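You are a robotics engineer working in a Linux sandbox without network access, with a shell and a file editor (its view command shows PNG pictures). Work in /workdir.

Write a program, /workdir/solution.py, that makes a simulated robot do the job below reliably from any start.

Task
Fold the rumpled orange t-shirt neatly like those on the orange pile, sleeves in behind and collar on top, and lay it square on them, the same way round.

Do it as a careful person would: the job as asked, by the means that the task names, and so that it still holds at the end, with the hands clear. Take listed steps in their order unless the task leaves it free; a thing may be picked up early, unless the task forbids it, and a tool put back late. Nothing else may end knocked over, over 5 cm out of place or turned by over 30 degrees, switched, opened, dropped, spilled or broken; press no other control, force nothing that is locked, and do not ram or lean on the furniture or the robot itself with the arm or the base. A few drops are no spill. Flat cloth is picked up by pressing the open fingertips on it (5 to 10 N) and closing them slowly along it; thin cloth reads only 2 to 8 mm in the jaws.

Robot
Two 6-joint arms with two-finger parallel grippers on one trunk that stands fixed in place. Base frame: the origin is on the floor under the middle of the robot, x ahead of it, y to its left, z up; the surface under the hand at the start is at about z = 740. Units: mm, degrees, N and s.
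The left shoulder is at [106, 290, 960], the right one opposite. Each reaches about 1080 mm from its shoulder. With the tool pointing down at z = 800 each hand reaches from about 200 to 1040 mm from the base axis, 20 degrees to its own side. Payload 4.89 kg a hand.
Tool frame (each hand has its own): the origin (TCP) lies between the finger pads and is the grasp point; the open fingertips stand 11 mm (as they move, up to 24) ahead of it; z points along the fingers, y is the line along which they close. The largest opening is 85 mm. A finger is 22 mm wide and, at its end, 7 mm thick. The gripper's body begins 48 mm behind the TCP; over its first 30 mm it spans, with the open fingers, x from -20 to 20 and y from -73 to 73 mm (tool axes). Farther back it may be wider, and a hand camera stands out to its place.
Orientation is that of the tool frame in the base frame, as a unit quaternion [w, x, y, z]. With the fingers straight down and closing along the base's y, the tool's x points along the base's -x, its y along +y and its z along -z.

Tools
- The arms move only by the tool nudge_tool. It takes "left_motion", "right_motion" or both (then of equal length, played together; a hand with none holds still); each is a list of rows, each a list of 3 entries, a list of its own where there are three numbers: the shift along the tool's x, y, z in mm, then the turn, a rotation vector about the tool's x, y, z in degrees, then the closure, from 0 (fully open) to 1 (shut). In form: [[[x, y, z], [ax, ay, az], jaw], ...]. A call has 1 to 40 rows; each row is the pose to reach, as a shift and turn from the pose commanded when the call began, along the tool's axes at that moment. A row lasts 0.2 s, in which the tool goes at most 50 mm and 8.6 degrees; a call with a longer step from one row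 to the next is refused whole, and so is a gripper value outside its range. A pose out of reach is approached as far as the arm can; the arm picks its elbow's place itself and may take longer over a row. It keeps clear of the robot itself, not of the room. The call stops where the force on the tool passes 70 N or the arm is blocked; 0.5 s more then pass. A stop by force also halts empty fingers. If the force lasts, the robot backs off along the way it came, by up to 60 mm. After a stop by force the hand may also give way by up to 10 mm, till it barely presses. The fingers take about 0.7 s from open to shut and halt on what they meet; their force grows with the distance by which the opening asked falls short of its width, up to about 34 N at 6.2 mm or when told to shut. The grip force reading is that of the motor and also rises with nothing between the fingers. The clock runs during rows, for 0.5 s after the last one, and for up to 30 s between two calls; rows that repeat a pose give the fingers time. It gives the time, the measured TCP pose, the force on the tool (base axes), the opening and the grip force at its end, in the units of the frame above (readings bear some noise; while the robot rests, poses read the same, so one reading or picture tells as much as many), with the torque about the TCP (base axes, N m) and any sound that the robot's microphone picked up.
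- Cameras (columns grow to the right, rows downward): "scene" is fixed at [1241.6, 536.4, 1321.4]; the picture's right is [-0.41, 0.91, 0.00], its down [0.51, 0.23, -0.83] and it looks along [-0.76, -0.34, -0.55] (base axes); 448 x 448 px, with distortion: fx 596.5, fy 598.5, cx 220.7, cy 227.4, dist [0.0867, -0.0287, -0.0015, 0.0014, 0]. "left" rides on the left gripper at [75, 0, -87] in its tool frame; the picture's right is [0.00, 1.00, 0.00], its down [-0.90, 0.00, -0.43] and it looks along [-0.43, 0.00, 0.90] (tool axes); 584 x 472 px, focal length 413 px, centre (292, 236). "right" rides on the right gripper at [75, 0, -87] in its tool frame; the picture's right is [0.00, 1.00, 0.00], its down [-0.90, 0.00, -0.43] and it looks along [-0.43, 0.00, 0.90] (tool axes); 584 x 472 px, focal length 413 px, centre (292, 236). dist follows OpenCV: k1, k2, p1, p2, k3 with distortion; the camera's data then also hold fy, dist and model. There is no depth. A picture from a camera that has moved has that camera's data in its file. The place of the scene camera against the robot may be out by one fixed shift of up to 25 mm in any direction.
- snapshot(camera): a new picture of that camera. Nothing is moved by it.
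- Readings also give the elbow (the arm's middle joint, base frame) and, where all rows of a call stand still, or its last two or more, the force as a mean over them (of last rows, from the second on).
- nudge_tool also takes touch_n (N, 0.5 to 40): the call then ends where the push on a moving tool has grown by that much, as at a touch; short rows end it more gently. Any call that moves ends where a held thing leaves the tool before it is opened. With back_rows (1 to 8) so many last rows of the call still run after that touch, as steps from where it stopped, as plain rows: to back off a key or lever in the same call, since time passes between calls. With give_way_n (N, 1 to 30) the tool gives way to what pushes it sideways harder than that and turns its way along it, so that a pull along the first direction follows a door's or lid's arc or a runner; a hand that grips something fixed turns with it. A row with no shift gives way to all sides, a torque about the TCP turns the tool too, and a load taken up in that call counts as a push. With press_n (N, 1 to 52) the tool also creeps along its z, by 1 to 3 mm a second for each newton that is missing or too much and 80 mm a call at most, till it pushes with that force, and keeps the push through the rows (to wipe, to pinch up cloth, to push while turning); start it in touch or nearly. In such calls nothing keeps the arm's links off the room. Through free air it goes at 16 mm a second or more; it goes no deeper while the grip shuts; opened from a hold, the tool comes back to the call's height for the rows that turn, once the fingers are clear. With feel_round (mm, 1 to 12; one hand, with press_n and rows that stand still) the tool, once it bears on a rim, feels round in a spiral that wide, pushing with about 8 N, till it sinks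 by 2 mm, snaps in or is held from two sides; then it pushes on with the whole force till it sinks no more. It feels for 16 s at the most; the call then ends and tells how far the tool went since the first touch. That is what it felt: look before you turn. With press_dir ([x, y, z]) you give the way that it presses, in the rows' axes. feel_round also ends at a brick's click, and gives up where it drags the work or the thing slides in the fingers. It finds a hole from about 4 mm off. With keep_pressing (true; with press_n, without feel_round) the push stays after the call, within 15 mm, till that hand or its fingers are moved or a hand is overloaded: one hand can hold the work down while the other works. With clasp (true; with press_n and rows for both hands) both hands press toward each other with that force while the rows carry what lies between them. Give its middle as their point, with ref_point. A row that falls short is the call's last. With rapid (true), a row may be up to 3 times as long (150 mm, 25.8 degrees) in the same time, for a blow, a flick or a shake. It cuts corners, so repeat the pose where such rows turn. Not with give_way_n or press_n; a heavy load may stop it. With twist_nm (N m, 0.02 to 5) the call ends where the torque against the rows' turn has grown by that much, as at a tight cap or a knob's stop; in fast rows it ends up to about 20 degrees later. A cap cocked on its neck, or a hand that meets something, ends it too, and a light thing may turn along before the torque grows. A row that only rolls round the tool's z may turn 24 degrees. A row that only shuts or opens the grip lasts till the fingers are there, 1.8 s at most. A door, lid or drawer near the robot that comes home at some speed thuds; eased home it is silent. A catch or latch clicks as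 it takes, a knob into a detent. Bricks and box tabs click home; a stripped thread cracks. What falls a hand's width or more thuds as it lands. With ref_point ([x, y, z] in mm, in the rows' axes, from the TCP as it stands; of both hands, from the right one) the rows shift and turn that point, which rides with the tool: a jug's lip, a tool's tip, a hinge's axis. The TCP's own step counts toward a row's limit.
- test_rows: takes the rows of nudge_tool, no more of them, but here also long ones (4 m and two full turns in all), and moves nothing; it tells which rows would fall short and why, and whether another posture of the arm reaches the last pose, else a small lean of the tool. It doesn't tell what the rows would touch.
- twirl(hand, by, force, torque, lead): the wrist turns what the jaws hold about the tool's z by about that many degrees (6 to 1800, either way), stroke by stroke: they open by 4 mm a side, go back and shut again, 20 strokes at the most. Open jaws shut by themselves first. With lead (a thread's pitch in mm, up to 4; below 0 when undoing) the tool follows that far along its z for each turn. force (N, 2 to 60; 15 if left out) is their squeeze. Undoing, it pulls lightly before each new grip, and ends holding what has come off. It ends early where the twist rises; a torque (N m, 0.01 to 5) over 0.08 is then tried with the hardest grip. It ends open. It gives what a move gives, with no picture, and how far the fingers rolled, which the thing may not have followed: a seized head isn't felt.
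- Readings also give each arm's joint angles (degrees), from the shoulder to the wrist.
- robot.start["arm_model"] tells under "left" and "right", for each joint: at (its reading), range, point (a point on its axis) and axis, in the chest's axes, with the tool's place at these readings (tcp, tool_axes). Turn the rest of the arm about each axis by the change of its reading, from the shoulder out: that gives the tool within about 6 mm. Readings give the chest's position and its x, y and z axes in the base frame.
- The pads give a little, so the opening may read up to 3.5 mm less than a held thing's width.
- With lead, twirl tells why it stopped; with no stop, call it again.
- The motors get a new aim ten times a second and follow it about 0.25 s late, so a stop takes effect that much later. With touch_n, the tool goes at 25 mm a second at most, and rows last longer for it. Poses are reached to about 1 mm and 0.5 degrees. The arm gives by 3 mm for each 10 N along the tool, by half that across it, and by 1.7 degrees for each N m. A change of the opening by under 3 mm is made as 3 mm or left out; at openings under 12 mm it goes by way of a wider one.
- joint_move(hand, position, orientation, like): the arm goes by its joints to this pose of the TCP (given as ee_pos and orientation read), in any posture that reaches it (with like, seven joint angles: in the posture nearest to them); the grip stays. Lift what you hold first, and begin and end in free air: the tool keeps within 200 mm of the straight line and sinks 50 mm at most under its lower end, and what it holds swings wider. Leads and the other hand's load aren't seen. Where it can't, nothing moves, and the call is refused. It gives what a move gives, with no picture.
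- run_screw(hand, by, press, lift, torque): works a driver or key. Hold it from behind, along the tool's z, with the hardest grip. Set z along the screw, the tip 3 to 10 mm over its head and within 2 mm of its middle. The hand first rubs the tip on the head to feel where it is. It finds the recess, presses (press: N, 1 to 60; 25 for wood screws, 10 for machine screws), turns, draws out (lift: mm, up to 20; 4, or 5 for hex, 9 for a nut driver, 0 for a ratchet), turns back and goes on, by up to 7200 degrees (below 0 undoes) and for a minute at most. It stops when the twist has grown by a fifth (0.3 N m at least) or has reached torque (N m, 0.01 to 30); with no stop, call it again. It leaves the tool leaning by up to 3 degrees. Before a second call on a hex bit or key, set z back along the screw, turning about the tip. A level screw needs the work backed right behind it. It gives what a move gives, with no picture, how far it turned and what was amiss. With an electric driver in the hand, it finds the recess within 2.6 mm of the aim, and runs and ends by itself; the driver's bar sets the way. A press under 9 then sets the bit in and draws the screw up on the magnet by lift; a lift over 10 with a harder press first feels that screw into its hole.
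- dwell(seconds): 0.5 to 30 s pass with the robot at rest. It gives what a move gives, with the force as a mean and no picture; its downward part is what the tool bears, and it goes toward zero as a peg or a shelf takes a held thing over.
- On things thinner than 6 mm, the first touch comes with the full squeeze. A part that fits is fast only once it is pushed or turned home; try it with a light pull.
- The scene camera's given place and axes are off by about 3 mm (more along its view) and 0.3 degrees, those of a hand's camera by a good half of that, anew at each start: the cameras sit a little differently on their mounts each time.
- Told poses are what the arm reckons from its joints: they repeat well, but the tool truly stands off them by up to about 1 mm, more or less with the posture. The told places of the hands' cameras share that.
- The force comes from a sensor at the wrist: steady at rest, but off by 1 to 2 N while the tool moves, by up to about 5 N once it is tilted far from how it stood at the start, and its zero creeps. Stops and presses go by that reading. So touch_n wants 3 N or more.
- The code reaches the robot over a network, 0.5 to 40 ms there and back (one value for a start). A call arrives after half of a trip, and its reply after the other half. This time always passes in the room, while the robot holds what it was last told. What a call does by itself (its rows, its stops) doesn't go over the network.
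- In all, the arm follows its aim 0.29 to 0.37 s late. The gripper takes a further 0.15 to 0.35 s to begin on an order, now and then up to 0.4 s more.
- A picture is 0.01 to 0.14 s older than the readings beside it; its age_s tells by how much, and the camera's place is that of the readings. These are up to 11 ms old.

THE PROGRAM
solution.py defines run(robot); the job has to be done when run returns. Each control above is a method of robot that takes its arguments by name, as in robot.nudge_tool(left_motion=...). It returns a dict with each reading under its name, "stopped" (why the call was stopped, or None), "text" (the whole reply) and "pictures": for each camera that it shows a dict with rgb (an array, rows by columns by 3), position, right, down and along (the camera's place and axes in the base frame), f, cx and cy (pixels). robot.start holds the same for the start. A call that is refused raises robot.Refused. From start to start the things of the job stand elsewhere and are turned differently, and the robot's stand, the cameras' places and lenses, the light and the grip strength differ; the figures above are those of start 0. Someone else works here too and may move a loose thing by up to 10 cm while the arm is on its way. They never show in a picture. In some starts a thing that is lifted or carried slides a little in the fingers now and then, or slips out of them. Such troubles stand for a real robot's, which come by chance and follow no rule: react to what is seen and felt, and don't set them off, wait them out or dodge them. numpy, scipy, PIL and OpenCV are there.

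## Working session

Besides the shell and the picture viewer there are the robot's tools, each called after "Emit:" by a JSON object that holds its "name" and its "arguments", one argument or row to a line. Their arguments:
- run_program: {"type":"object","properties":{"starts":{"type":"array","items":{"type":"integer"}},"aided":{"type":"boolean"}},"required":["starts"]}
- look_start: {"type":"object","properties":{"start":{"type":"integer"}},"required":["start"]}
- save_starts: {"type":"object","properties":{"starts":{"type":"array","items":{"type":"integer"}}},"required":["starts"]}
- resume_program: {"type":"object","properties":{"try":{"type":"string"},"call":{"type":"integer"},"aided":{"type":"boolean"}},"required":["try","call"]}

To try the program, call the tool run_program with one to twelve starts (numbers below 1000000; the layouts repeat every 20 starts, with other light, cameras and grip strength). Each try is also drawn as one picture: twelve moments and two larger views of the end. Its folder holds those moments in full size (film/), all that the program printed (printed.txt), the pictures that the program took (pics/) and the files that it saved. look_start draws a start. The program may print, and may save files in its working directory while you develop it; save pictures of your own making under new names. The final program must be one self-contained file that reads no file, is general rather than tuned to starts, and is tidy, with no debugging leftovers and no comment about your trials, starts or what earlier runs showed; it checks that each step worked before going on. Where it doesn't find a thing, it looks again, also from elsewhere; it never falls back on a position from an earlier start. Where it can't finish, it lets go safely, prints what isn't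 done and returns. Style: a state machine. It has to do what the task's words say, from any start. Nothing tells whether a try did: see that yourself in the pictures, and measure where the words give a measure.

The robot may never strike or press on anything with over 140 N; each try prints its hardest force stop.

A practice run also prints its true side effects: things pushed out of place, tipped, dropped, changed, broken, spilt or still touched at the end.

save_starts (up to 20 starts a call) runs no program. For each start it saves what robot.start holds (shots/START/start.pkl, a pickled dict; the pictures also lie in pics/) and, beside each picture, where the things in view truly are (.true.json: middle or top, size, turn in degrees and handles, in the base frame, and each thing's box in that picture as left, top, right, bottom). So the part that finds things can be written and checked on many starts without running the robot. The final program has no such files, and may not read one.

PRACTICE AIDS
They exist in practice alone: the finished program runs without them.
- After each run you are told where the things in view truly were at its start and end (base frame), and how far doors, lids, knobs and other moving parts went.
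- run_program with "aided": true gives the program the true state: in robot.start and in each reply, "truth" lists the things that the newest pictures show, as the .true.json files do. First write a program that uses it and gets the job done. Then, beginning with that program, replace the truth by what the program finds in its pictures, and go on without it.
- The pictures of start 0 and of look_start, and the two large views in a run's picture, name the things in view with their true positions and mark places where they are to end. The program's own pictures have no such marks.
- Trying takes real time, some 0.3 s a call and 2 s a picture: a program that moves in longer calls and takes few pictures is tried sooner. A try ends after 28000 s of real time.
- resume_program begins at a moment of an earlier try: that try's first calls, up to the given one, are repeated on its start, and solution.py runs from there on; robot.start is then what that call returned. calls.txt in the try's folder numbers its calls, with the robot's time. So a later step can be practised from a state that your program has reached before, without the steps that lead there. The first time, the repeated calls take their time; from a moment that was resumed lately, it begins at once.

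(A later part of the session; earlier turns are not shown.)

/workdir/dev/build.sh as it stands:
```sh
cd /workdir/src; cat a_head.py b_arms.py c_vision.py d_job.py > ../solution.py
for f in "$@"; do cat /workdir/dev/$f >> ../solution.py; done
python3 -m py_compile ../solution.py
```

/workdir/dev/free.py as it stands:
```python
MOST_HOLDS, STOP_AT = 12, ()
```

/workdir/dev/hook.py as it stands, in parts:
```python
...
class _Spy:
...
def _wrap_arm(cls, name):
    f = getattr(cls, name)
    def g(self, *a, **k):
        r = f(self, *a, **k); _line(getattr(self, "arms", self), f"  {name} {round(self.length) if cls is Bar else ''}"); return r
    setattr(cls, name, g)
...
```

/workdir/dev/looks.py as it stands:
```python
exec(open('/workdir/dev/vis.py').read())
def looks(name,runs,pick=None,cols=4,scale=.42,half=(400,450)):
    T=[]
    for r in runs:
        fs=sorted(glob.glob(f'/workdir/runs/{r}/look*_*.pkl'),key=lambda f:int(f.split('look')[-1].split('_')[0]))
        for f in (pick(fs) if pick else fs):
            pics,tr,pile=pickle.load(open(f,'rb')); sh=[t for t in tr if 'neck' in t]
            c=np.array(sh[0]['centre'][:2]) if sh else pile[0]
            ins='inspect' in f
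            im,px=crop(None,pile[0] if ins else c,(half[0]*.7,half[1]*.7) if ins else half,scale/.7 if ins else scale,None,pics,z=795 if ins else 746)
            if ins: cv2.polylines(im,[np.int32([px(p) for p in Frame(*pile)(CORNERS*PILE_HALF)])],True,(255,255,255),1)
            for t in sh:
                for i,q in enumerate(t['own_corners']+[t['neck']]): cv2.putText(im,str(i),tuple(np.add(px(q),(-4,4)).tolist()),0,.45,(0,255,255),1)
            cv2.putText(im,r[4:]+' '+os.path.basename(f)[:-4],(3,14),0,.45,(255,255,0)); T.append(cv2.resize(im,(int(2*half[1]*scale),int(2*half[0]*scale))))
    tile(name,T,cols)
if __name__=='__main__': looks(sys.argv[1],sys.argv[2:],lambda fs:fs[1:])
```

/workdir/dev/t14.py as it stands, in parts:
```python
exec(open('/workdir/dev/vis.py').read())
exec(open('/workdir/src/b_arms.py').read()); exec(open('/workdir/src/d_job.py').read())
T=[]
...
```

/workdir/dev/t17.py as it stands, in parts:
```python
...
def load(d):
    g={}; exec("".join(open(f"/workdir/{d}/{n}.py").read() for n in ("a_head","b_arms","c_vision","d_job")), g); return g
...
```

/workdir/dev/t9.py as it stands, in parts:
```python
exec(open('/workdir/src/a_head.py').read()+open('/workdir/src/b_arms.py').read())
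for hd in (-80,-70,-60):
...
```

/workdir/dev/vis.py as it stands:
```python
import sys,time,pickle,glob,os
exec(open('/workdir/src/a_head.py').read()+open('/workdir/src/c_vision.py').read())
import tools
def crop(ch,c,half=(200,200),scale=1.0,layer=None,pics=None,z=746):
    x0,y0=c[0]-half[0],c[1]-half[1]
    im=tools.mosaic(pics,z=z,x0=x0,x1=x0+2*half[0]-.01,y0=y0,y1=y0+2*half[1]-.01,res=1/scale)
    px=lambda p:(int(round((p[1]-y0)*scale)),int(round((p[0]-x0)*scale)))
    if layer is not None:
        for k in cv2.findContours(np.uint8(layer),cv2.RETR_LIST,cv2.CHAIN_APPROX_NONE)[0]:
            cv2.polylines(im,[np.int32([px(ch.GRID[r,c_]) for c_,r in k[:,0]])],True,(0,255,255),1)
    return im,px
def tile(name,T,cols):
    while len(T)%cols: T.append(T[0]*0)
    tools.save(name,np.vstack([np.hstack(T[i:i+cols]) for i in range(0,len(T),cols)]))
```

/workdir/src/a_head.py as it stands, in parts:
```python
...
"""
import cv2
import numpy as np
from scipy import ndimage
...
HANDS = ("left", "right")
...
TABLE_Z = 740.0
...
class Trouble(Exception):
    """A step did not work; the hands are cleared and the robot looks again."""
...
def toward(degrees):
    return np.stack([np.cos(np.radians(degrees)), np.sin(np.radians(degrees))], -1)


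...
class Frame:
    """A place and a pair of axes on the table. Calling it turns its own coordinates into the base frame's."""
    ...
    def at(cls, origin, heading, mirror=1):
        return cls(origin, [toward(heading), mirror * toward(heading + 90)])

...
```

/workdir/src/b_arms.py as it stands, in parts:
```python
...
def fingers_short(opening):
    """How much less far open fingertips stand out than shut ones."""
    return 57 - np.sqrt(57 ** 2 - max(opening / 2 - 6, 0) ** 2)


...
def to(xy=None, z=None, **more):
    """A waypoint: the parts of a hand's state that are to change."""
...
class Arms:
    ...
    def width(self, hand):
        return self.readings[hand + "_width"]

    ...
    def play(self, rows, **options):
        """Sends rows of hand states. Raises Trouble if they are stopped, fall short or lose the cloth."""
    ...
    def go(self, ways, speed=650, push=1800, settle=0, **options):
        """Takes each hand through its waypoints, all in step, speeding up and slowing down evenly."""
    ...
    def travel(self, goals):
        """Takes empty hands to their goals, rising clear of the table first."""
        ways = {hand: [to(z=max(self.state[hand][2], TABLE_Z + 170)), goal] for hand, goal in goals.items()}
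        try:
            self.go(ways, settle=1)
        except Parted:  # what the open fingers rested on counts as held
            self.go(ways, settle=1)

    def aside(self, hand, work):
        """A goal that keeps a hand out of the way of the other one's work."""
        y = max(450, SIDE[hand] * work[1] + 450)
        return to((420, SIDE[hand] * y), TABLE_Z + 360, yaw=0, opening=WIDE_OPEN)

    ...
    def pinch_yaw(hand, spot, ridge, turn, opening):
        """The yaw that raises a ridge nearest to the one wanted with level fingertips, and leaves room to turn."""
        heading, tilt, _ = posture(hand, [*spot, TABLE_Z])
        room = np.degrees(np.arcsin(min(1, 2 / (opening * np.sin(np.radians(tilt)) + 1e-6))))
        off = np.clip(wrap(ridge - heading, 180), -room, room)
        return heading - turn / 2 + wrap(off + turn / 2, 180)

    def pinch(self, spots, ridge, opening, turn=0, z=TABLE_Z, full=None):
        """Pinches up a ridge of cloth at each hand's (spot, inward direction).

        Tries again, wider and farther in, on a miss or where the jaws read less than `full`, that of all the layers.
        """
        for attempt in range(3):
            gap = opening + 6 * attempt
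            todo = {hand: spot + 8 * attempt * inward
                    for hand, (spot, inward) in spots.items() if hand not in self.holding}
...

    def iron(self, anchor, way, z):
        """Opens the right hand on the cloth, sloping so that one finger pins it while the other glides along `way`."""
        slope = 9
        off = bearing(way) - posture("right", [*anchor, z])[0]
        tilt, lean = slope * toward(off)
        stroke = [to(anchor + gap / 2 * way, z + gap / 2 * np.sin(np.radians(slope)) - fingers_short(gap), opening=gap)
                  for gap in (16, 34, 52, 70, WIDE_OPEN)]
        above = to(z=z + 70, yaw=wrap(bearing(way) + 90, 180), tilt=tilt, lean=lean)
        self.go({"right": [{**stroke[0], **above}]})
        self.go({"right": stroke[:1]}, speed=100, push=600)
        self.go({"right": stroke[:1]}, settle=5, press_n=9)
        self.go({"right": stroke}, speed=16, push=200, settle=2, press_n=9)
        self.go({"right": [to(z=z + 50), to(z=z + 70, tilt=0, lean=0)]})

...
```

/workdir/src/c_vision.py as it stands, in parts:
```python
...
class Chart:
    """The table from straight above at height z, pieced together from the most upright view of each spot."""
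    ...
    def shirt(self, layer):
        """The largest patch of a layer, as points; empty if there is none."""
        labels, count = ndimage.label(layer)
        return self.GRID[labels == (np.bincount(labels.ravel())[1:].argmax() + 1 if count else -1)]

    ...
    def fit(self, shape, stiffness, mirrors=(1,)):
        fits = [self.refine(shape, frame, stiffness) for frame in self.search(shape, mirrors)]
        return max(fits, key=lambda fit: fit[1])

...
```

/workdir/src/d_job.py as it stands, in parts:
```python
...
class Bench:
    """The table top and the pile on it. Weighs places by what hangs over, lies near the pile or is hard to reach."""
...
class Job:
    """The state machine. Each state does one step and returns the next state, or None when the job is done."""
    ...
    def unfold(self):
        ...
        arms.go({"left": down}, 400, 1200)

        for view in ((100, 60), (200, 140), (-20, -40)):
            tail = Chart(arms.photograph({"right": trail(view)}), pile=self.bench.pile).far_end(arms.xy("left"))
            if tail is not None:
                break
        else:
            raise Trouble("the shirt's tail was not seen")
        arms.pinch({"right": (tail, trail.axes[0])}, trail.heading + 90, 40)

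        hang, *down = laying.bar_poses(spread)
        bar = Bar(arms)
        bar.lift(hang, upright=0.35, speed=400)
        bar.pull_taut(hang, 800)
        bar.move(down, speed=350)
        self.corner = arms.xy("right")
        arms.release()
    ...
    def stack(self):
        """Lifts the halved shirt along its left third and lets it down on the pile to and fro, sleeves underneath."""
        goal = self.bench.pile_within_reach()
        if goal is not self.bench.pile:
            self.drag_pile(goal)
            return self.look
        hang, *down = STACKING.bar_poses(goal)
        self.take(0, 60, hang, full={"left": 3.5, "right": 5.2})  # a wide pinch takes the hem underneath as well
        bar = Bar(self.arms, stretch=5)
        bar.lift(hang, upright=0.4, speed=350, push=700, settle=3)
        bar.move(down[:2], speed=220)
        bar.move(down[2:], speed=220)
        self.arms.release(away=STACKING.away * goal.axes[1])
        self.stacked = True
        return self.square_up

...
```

View /workdir/pics/f.png

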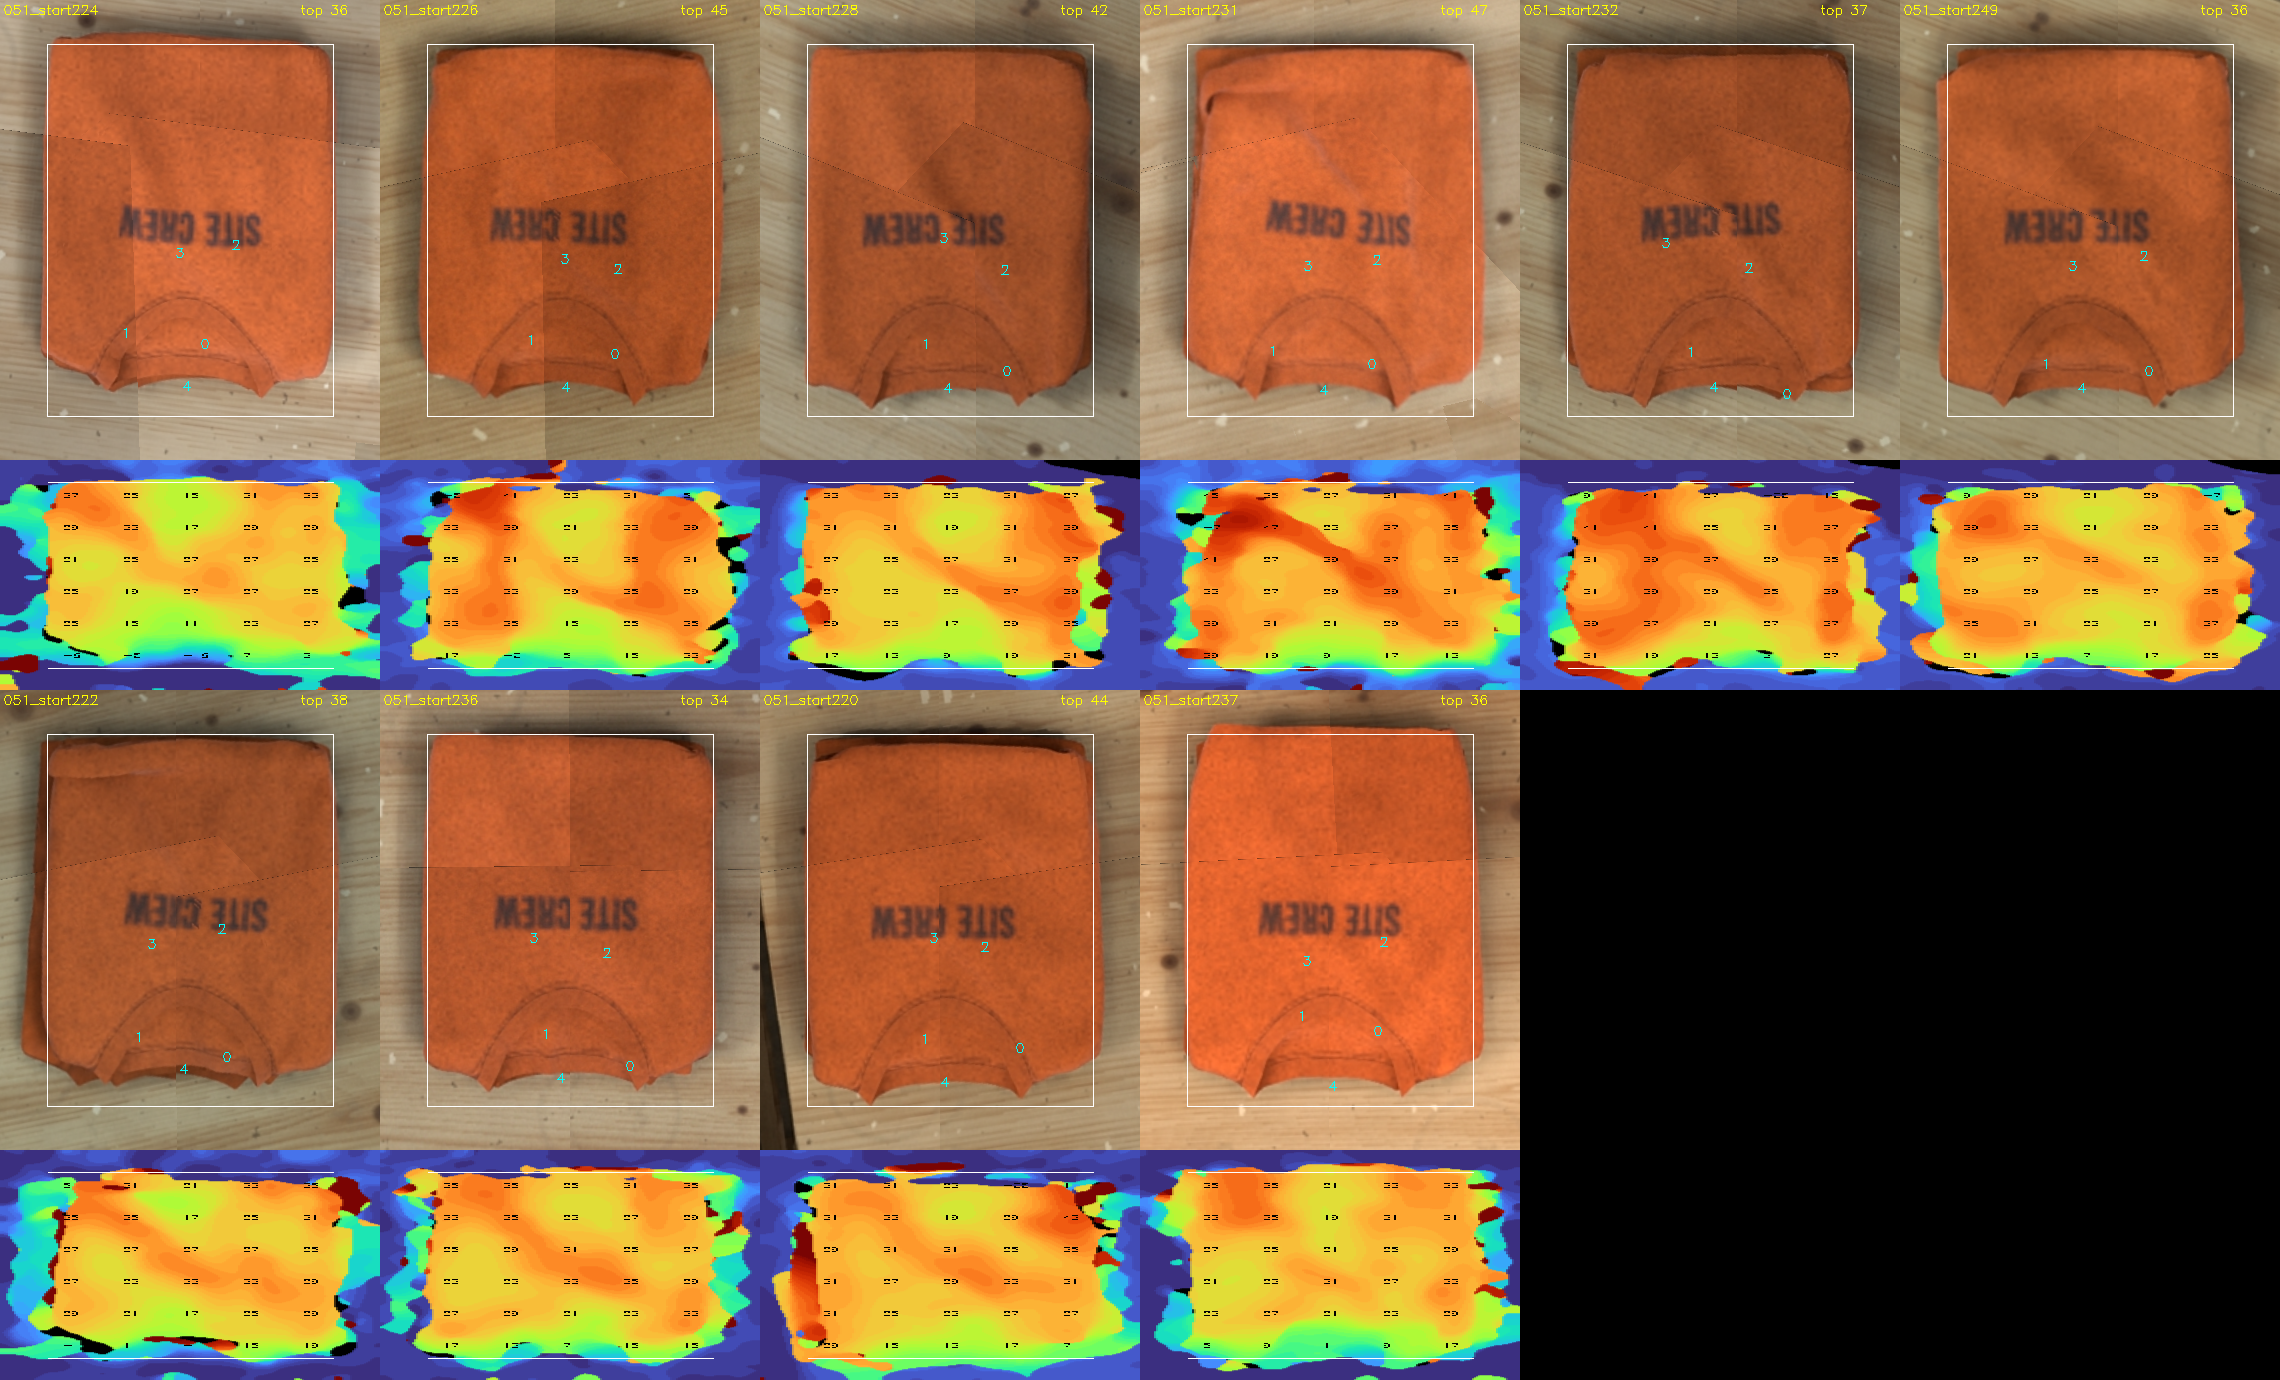

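```bash
cd /workdir/runs; for a in "051_start226 64 69" "051_start237 68 80" "051_start233 254 266" "051_start255 19 27"; do set -- $a; echo "== $1"; grep -E "^ *[0-9]+" $1/calls.txt | awk -v a=$2 -v b=$3 '$1+0>=a && $1+0<=b' | cut -c1-260; done; head -3 051_start226/calls.txt | cut -c1-300; grep -A12 -E "#68 " 051_start237/log.txt | cut -c1-220;  grep -A12 -E "#254 " 051_start233/log.txt | cut -c1-220
```

```text
== 051_start226
64 104.7 s snapshot
65 110.3 s nudge_tool
66 112.8 s nudge_tool
67 116.0 s nudge_tool
68 117.0 s nudge_tool
69 119.7 s nudge_tool
== 051_start237
68 122.5 s snapshot
69 125.9 s nudge_tool
70 128.2 s nudge_tool
71 131.5 s nudge_tool
72 133.5 s nudge_tool
73 135.3 s nudge_tool
74 137.6 s nudge_tool
75 141.6 s nudge_tool
76 142.9 s nudge_tool
77 148.3 s nudge_tool
78 152.2 s nudge_tool
79 155.1 s nudge_tool
80 158.8 s nudge_tool
== 051_start233
254 460.9 s snapshot
255 464.6 s nudge_tool
256 466.9 s nudge_tool
257 470.1 s nudge_tool
258 471.3 s nudge_tool
259 472.9 s nudge_tool
260 474.1 s nudge_tool
261 477.4 s nudge_tool
262 478.6 s nudge_tool
263 483.8 s nudge_tool
264 486.2 s nudge_tool
265 489.1 s nudge_tool
266 491.1 s nudge_tool
== 051_start255
19 33.1 s snapshot
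20 35.4 s nudge_tool
21 36.7 s nudge_tool
22 40.0 s nudge_tool
23 43.8 s nudge_tool
24 45.1 s nudge_tool
25 46.0 s nudge_tool
26 47.3 s nudge_tool
27 50.2 s nudge_tool
1 1.9 s nudge_tool
2 1.9 s snapshot
3 1.9 s snapshot
#68 [122s 1545r] look -> judge l:[420, 450, 1100, 0, 0, 0] w85.3 r:[400, -384, 1260, 0, 0, 0] w85.3
     fit halved 0.97
     print 1752.0 [497.   0.]
#68 [122s 1546r] judge -> stack l:[420, 450, 1100, 0, 0, 0] w85.3 r:[400, -384, 1260, 0, 0, 0] w85.3
   pile [ 540. -392.] -3.0 []
   frame [433. 534.] -70 [1.   1.02] 1
   truth [480, 0] [[631, 237], [615, -227], [542, -254], [516, 236]] [657, 7] [[323, 237], [323, -242], [570, -286], [631, 237]] 0.5 767.0
#76 [143s 1939r]   pinch  l:[676, 267, 760, -70, 0, 0] w5.1 r:[761, 14, 760, -70, 0, 0] w7.3
#77 [148s 2050r]   lift 271 l:[380, -313, 1309, -2, 0, -30] w5.1 r:[651, -327, 1309, -2, 0, 30] w7.3
#80 [159s 2198r]   release  l:[383, -251, 864, -2, 0, 0] w40.0 r:[654, -265, 864, -2, 0, 0] w40.5
#80 [159s 2198r] stack -> square_up l:[383, -251, 864, -2, 0, 0] w40.0 r:[654, -265, 864, -2, 0, 0] w40.5
     tuck 0.24
#91 [176s 2319r]   iron  l:[420, 450, 1100, 0, 0, 0] w83.2 r:[420, -475, 859, 87, 0, 0] w85.3
#96 [185s 2411r]   iron  l:[420, 450, 1100, 0, 0, 0] w83.2 r:[402, -497, 859, 87, 0, 0] w84.8
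     tuck 0.1
#102 [191s 2420r] square_up -> fetch l:[420, 450, 1100, 0, 0, 0] w83.2 r:[420, -476, 980, 0, 0, 0] w84.8
#254 [461s 4102r] look -> judge l:[420, 450, 1100, 0, 0, 0] w84.6 r:[452, -361, 1260, 0, 0, 0] w85.0
     fit halved 0.96
     print 1864.0 [506.  20.]
#254 [461s 4103r] judge -> stack l:[420, 450, 1100, 0, 0, 0] w84.6 r:[452, -361, 1260, 0, 0, 0] w85.0
   pile [ 591. -373.] -4.8 []
   frame [427. 566.] -71 [1.01 0.99] -1
   truth [479, 5] [[596, 244], [609, -221], [548, -268], [547, 244]] [669, -5] [[319, 242], [320, -234], [614, -232], [566, 292]] 0.5 780.0
#262 [479s 4261r]   pinch  l:[666, 291, 760, -71, 0, 0] w7.0 r:[748, 35, 760, -71, 0, 0] w8.2
#263 [484s 4330r]   lift 274 l:[432, -289, 1309, -4, 0, -30] w6.6 r:[705, -312, 1309, -3, 0, 10] w7.4
#266 [491s 4425r]   release  l:[437, -227, 864, -4, 0, 0] w40.6 r:[710, -250, 864, -3, 0, 0] w40.2
#266 [491s 4425r] stack -> square_up l:[437, -227, 864, -4, 0, 0] w40.6 r:[710, -250, 864, -3, 0, 0] w40.2
     tuck 0.17
#277 [507s 4551r]   iron  l:[420, 450, 1100, 0, 0, 0] w83.1 r:[469, -453, 859, 85, 0, 0] w85.0
#282 [517s 4643r]   iron  l:[420, 450, 1100, 0, 0, 0] w83.1 r:[450, -474, 859, 85, 0, 0] w85.0
     tuck 0.14
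#288 [522s 4652r] square_up -> fetch l:[420, 450, 1100, 0, 0, 0] w83.1 r:[469, -453, 980, 0, 0, 0] w85.0
```

```bash
cd /workdir/dev; python3 looks.py l 051_start255
```

```text
(no output)
```

View /workdir/pics/l.png

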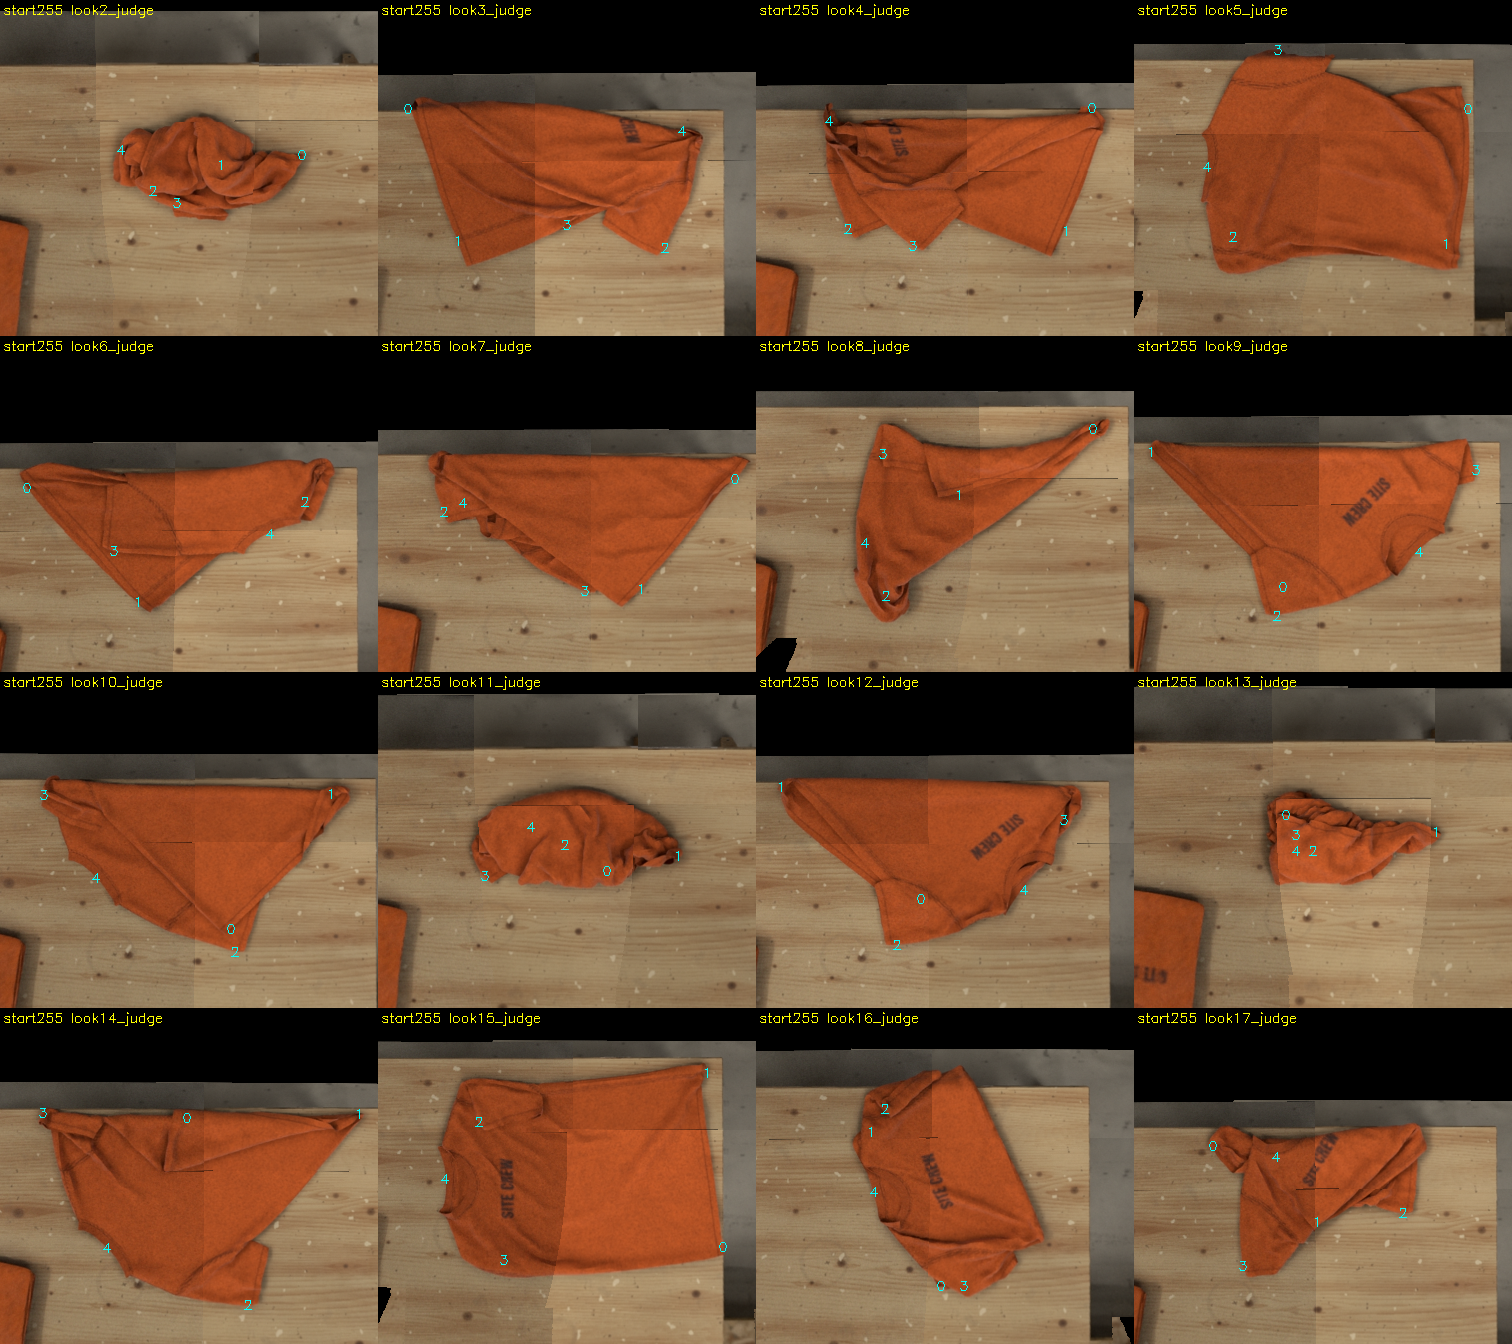

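```bash
cd /workdir/dev; python3 looks.py l 051_start233 051_start237; grep -B6 -A4 "#103 .*judge" ../runs/051_start255/log.txt | cut -c1-200; for f in ../runs/0{2,3,5}*_start*/log.txt; do awk '/judge -> stack/{split($1,a,"#"); j=a[2]} /  pinch /{split($1,a,"#"); if(j){ printf "%d ", a[2]-j; j=0}} /drag_pile/{j=0}' $f; done
```

```text
   truth [340, 124] [[49, -123], [25, 175], [521, 338], [361, 326]] [638, 107] [[6, -105], [650, 67], [499, 353], [36, 242]] 0.51 796.0
#92 [170s 2019r]   pinch  l:[738, 255, 743, 72, 0, 0] w3.2 r:[576, -241, 742, 72, 0, 0] w3.6
#93 [174s 2085r]   lift 530 l:[429, 441, 1380, 90, 0, 0] w2.9 r:[429, -88, 1380, 90, 0, 0] w3.2
#95 [180s 2147r]   release  l:[909, 441, 822, 90, 0, 0] w40.0 r:[909, -88, 822, 90, 0, 0] w40.4
#95 [180s 2147r] flatten -> look l:[909, 441, 822, 90, 0, 0] w40.0 r:[909, -88, 822, 90, 0, 0] w40.4
     find_pile True [ 939. -498.] -8.1
#103 [186s 2158r] look -> judge l:[420, 450, 1100, 0, 0, 0] w85.2 r:[801, -479, 1180, 0, 0, 0] w85.2
     fit halved 0.45
     fit flat 0.53
     fit spread 0.68
     print 0 [505   0]
#103 [186s 2160r] judge -> make_room l:[420, 450, 1100, 0, 0, 0] w85.2 r:[801, -479, 1180, 0, 0, 0] w85.2
   pile [ 939. -498.] -8.1 []
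   truth [304, 43] [[677, -10], [532, 288], [46, 149], [280, -254]] [35, -27] [[544, 350], [681, -64], [208, -256], [-5, 215]] 0.78 778.0
#103 [186s 2161r] make_room -> unfold l:[420, 450, 1100, 0, 0, 0] w85.2 r:[801, -479, 1180, 0, 0, 0] w85.2
     tips left [[422, 136], [486, 459], [427, -50], [585, -139], [895, 447], [902, -101], [744, -142], [549, 474], [685, 474]] [927.66401665 -98.32745157]
4 4 4 4 4 4 4 4 4 4 4 4 4 4 4 4 4 4 4 4 4 4 4 4 4 4 4 4 4 4 4 4 4 4 4 4 4 4 4 4 4 4 4 4 4 4 4 8 4 8 4 4 
```

View /workdir/pics/l.png

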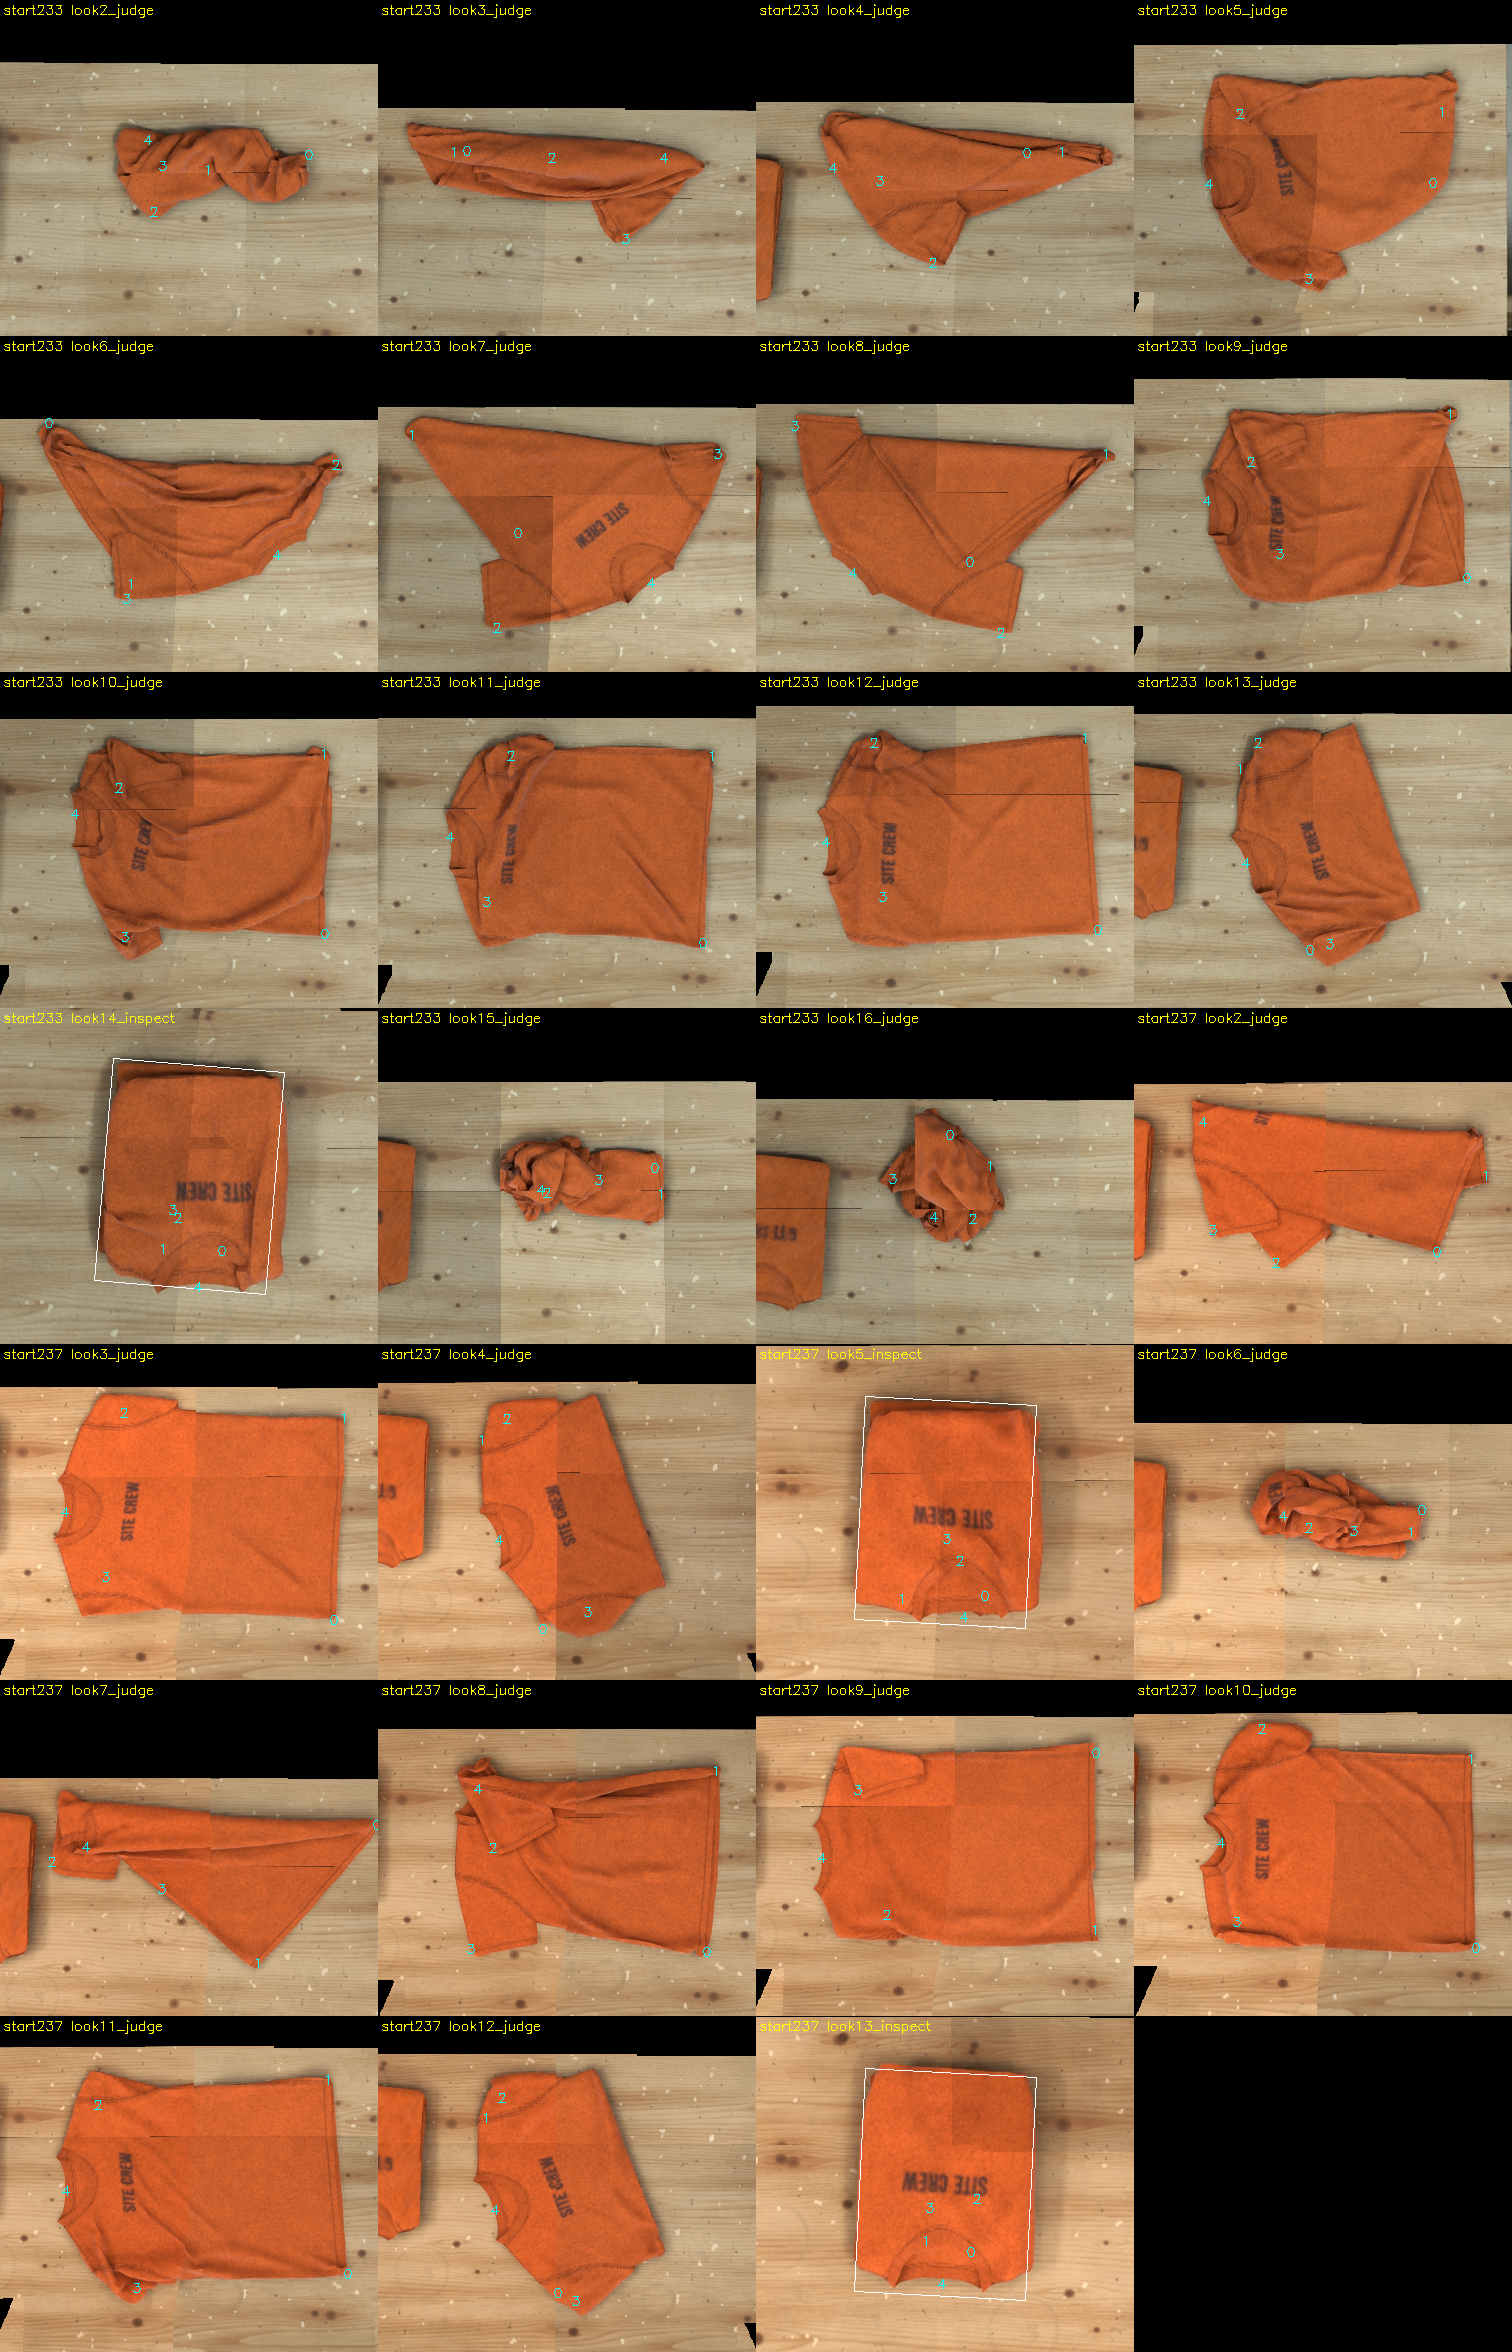

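```bash
cd /workdir; python3 - <<'EOF'
p='/workdir/src/b_arms.py'; s=open(p).read()
old=s[s.index("    def pinch(self, spots"):s.index("    def iron(self")]
new='''    def work_fingers(self, hands, gaps):
        """Takes the fingers through a series of gaps while they press on the cloth."""
        rows = {hand: np.tile(self.state[hand], (len(gaps), 1)) for hand in hands}
        for states in rows.values():
            states[:, 6] = gaps
            states[1::2, :2] += 1.5 * toward(states[0, 3])  # a slight rub keeps the fingers from sticking
        self.play(rows, press_n=self.PINCH_FORCE)

    def pinch(self, spots, ridge, opening, turn=0, z=TABLE_Z, full=None):
        """Pinches up a ridge of cloth at each hand's (spot, inward direction).

        Tries again, wider and farther in, on a miss or where the jaws read less than `full`, that of all the layers.
        """
        for attempt in range(3):
            gap = opening + 6 * attempt
            todo = {hand: spot + 8 * attempt * inward
                    for hand, (spot, inward) in spots.items() if hand not in self.holding}
            goals = {hand: to(spot, z + 60, yaw=self.pinch_yaw(hand, spot, ridge, turn, gap), opening=gap)
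                     for hand, spot in todo.items()}
            if attempt:  # opening the fingers as they press spreads the first ridge flat again
                self.go({hand: [to(z=z + 3)] for hand in todo}, speed=200, push=1200)
                self.work_fingers(todo, gap * np.r_[0, 0, np.linspace(0, 1, 9), 1, 1])
                self.go({hand: [to(z=z + 40), goal] for hand, goal in goals.items()})
            else:
                work = next(iter(todo.values()))
                self.travel({**{hand: self.aside(hand, work) for hand in HANDS if hand not in self.holding}, **goals})
            self.go({hand: [to(z=z + 3 - fingers_short(gap))] for hand in todo}, speed=200, push=1200)
            self.work_fingers(todo, gap * np.r_[1, np.linspace(1, 0, 9), 0, 0, 0])
            if any(self.width(hand) > 5 for hand in todo):  # cloth may be trapped under the tips, not between them
                with suppress(Parted):
                    self.go({hand: [to(z=z + 20)] for hand in todo}, settle=2)
            wanted = full if full and not attempt else {}
            self.holding |= {hand for hand in todo if self.width(hand) >= wanted.get(hand, self.EMPTY)}
            if self.holding >= set(spots):
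                return
        raise Trouble("the fingers caught no cloth")

'''
s=s.replace(old,new); open(p,'w').write(s)
p='/workdir/src/a_head.py'; s=open(p).read()
s=s.replace('import cv2\n','from contextlib import suppress\n\nimport cv2\n'); open(p,'w').write(s)
p='/workdir/src/d_job.py'; s=open(p).read()
s=s.replace('trail.heading + 90, 40)','trail.heading + 90, 40, full={"right": 2.2})')
s=s.replace('''        self.stacked = True
''','''        self.stacked, self.pictures = True, []
''')
open(p,'w').write(s)
EOF
cd dev; cat r13.py; cat r6.py; cat >> hook.py <<'EOF'
_wrap_arm(Arms, "work_fingers")
EOF
```

```text
def run(robot):
    job = _resume(robot); state = job.square_up
    while state.__name__ not in ("fetch", "put_pile_back"): state = state()

_PILES = {1002: ((749, -395), -12.6), 1016: ((746, -352), -0.9)}
def _shot(job, tag):
    from PIL import Image
    pics = [job.arms.robot.snapshot(camera=c)["pictures"][c]["rgb"] for c in ("right",)]
    Image.fromarray(pics[0]).save(f"shot_{tag}.png"); _line(job.arms, f"shot {tag} F{job.arms.force('right').round(1)}")
def _resume(robot):
    job = Job(_Spy(robot)); y = job.arms.xy("right")
    k = min(_PILES, key=lambda k: np.linalg.norm(Frame.at(*_PILES[k])((110, 132)) - y))
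    job.bench = Bench((330, 900, -1000), Frame.at(*_PILES[k])); job.stacked = True
    return job
```

```bash
cd /workdir/dev; cat > r14.py <<'EOF'

def run(robot):
    job = Job(_Spy(robot))
    job.bench = Bench((210, 700, -800), Frame.at((540, -392), -3.0)); job.focus = np.array([605.7, 59.5])
    state = job.look
    while state.__name__ not in ("fetch", "put_pile_back", "make_room"): state = state()
EOF
bash build.sh hook.py free.py r14.py
cat > t20.py <<'EOF'
import sys, glob, pickle, numpy as np, cv2
exec("".join(open(f"/workdir/src/{n}.py").read() for n in ("a_head","b_arms","c_vision","d_job")))
out={}
for f in sorted(sum([glob.glob(f"/workdir/runs/{r}_start*/look*_judge.pkl") for r in ("033","034","051")], [])):
    pics, truth, (o, a) = pickle.load(open(f, "rb"))
    sh=[t for t in truth if "neck" in t]
    if not sh or sh[0]["lies_open"]<0.25: continue
    chart = Chart(pics, pile=Frame(o,a))
    r=dict(area=len(chart.shirt(chart.cloth))*4, truth=sh[0])
    for name, mirrors in (("HALVED", (1,)), ("FLAT", (1,)), ("SPREAD", (1, -1))):
        pose,q=chart.fit(globals()[name],400,mirrors); r[name]=(pose.origin,pose.axes,q)
    out[f[14:]]=r
pickle.dump(out,open("/tmp/t20.pkl","wb"))
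EOF
nohup python3 t20.py > /tmp/t20.txt 2>&1 &
```

```text
(no output)
```

Emit:
{"name": "resume_program", "arguments": {
  "try": "051_start237",
  "call": 68,
  "aided": true
}}

```text
start 237: the program ran to its end; ended at 187 s after 43 calls; force stops 0; side effects: none; picture: runs/052_start237/film.png
truly, at the start (base frame, mm): orange t-shirt middle [628.0, -61.0, 781.0], its own corners (two of the hem, then the upper outer ends) [[521.0, 33.0, 742.0], [636.0, -45.0, 741.0], [519.0, -98.0, 743.0], [596.0, 39.0, 741.0]], the middle of its top edge [753.0, -125.0, 749.0], 13% lying open; folded orange t-shirt middle [545.0, -388.0, 769.0], turned -93.0 degrees; folded orange t-shirt middle [562.0, -400.0, 749.0], turned -96.0 degrees
truly, at the end (base frame, mm): orange t-shirt middle [521.0, -387.0, 791.0], its own corners (two of the hem, then the upper outer ends) [[676.0, -334.0, 781.0], [655.0, -405.0, 781.0], [568.0, -328.0, 780.0], [572.0, -423.0, 794.0]], the middle of its top edge [703.0, -401.0, 781.0], 28% lying open
```

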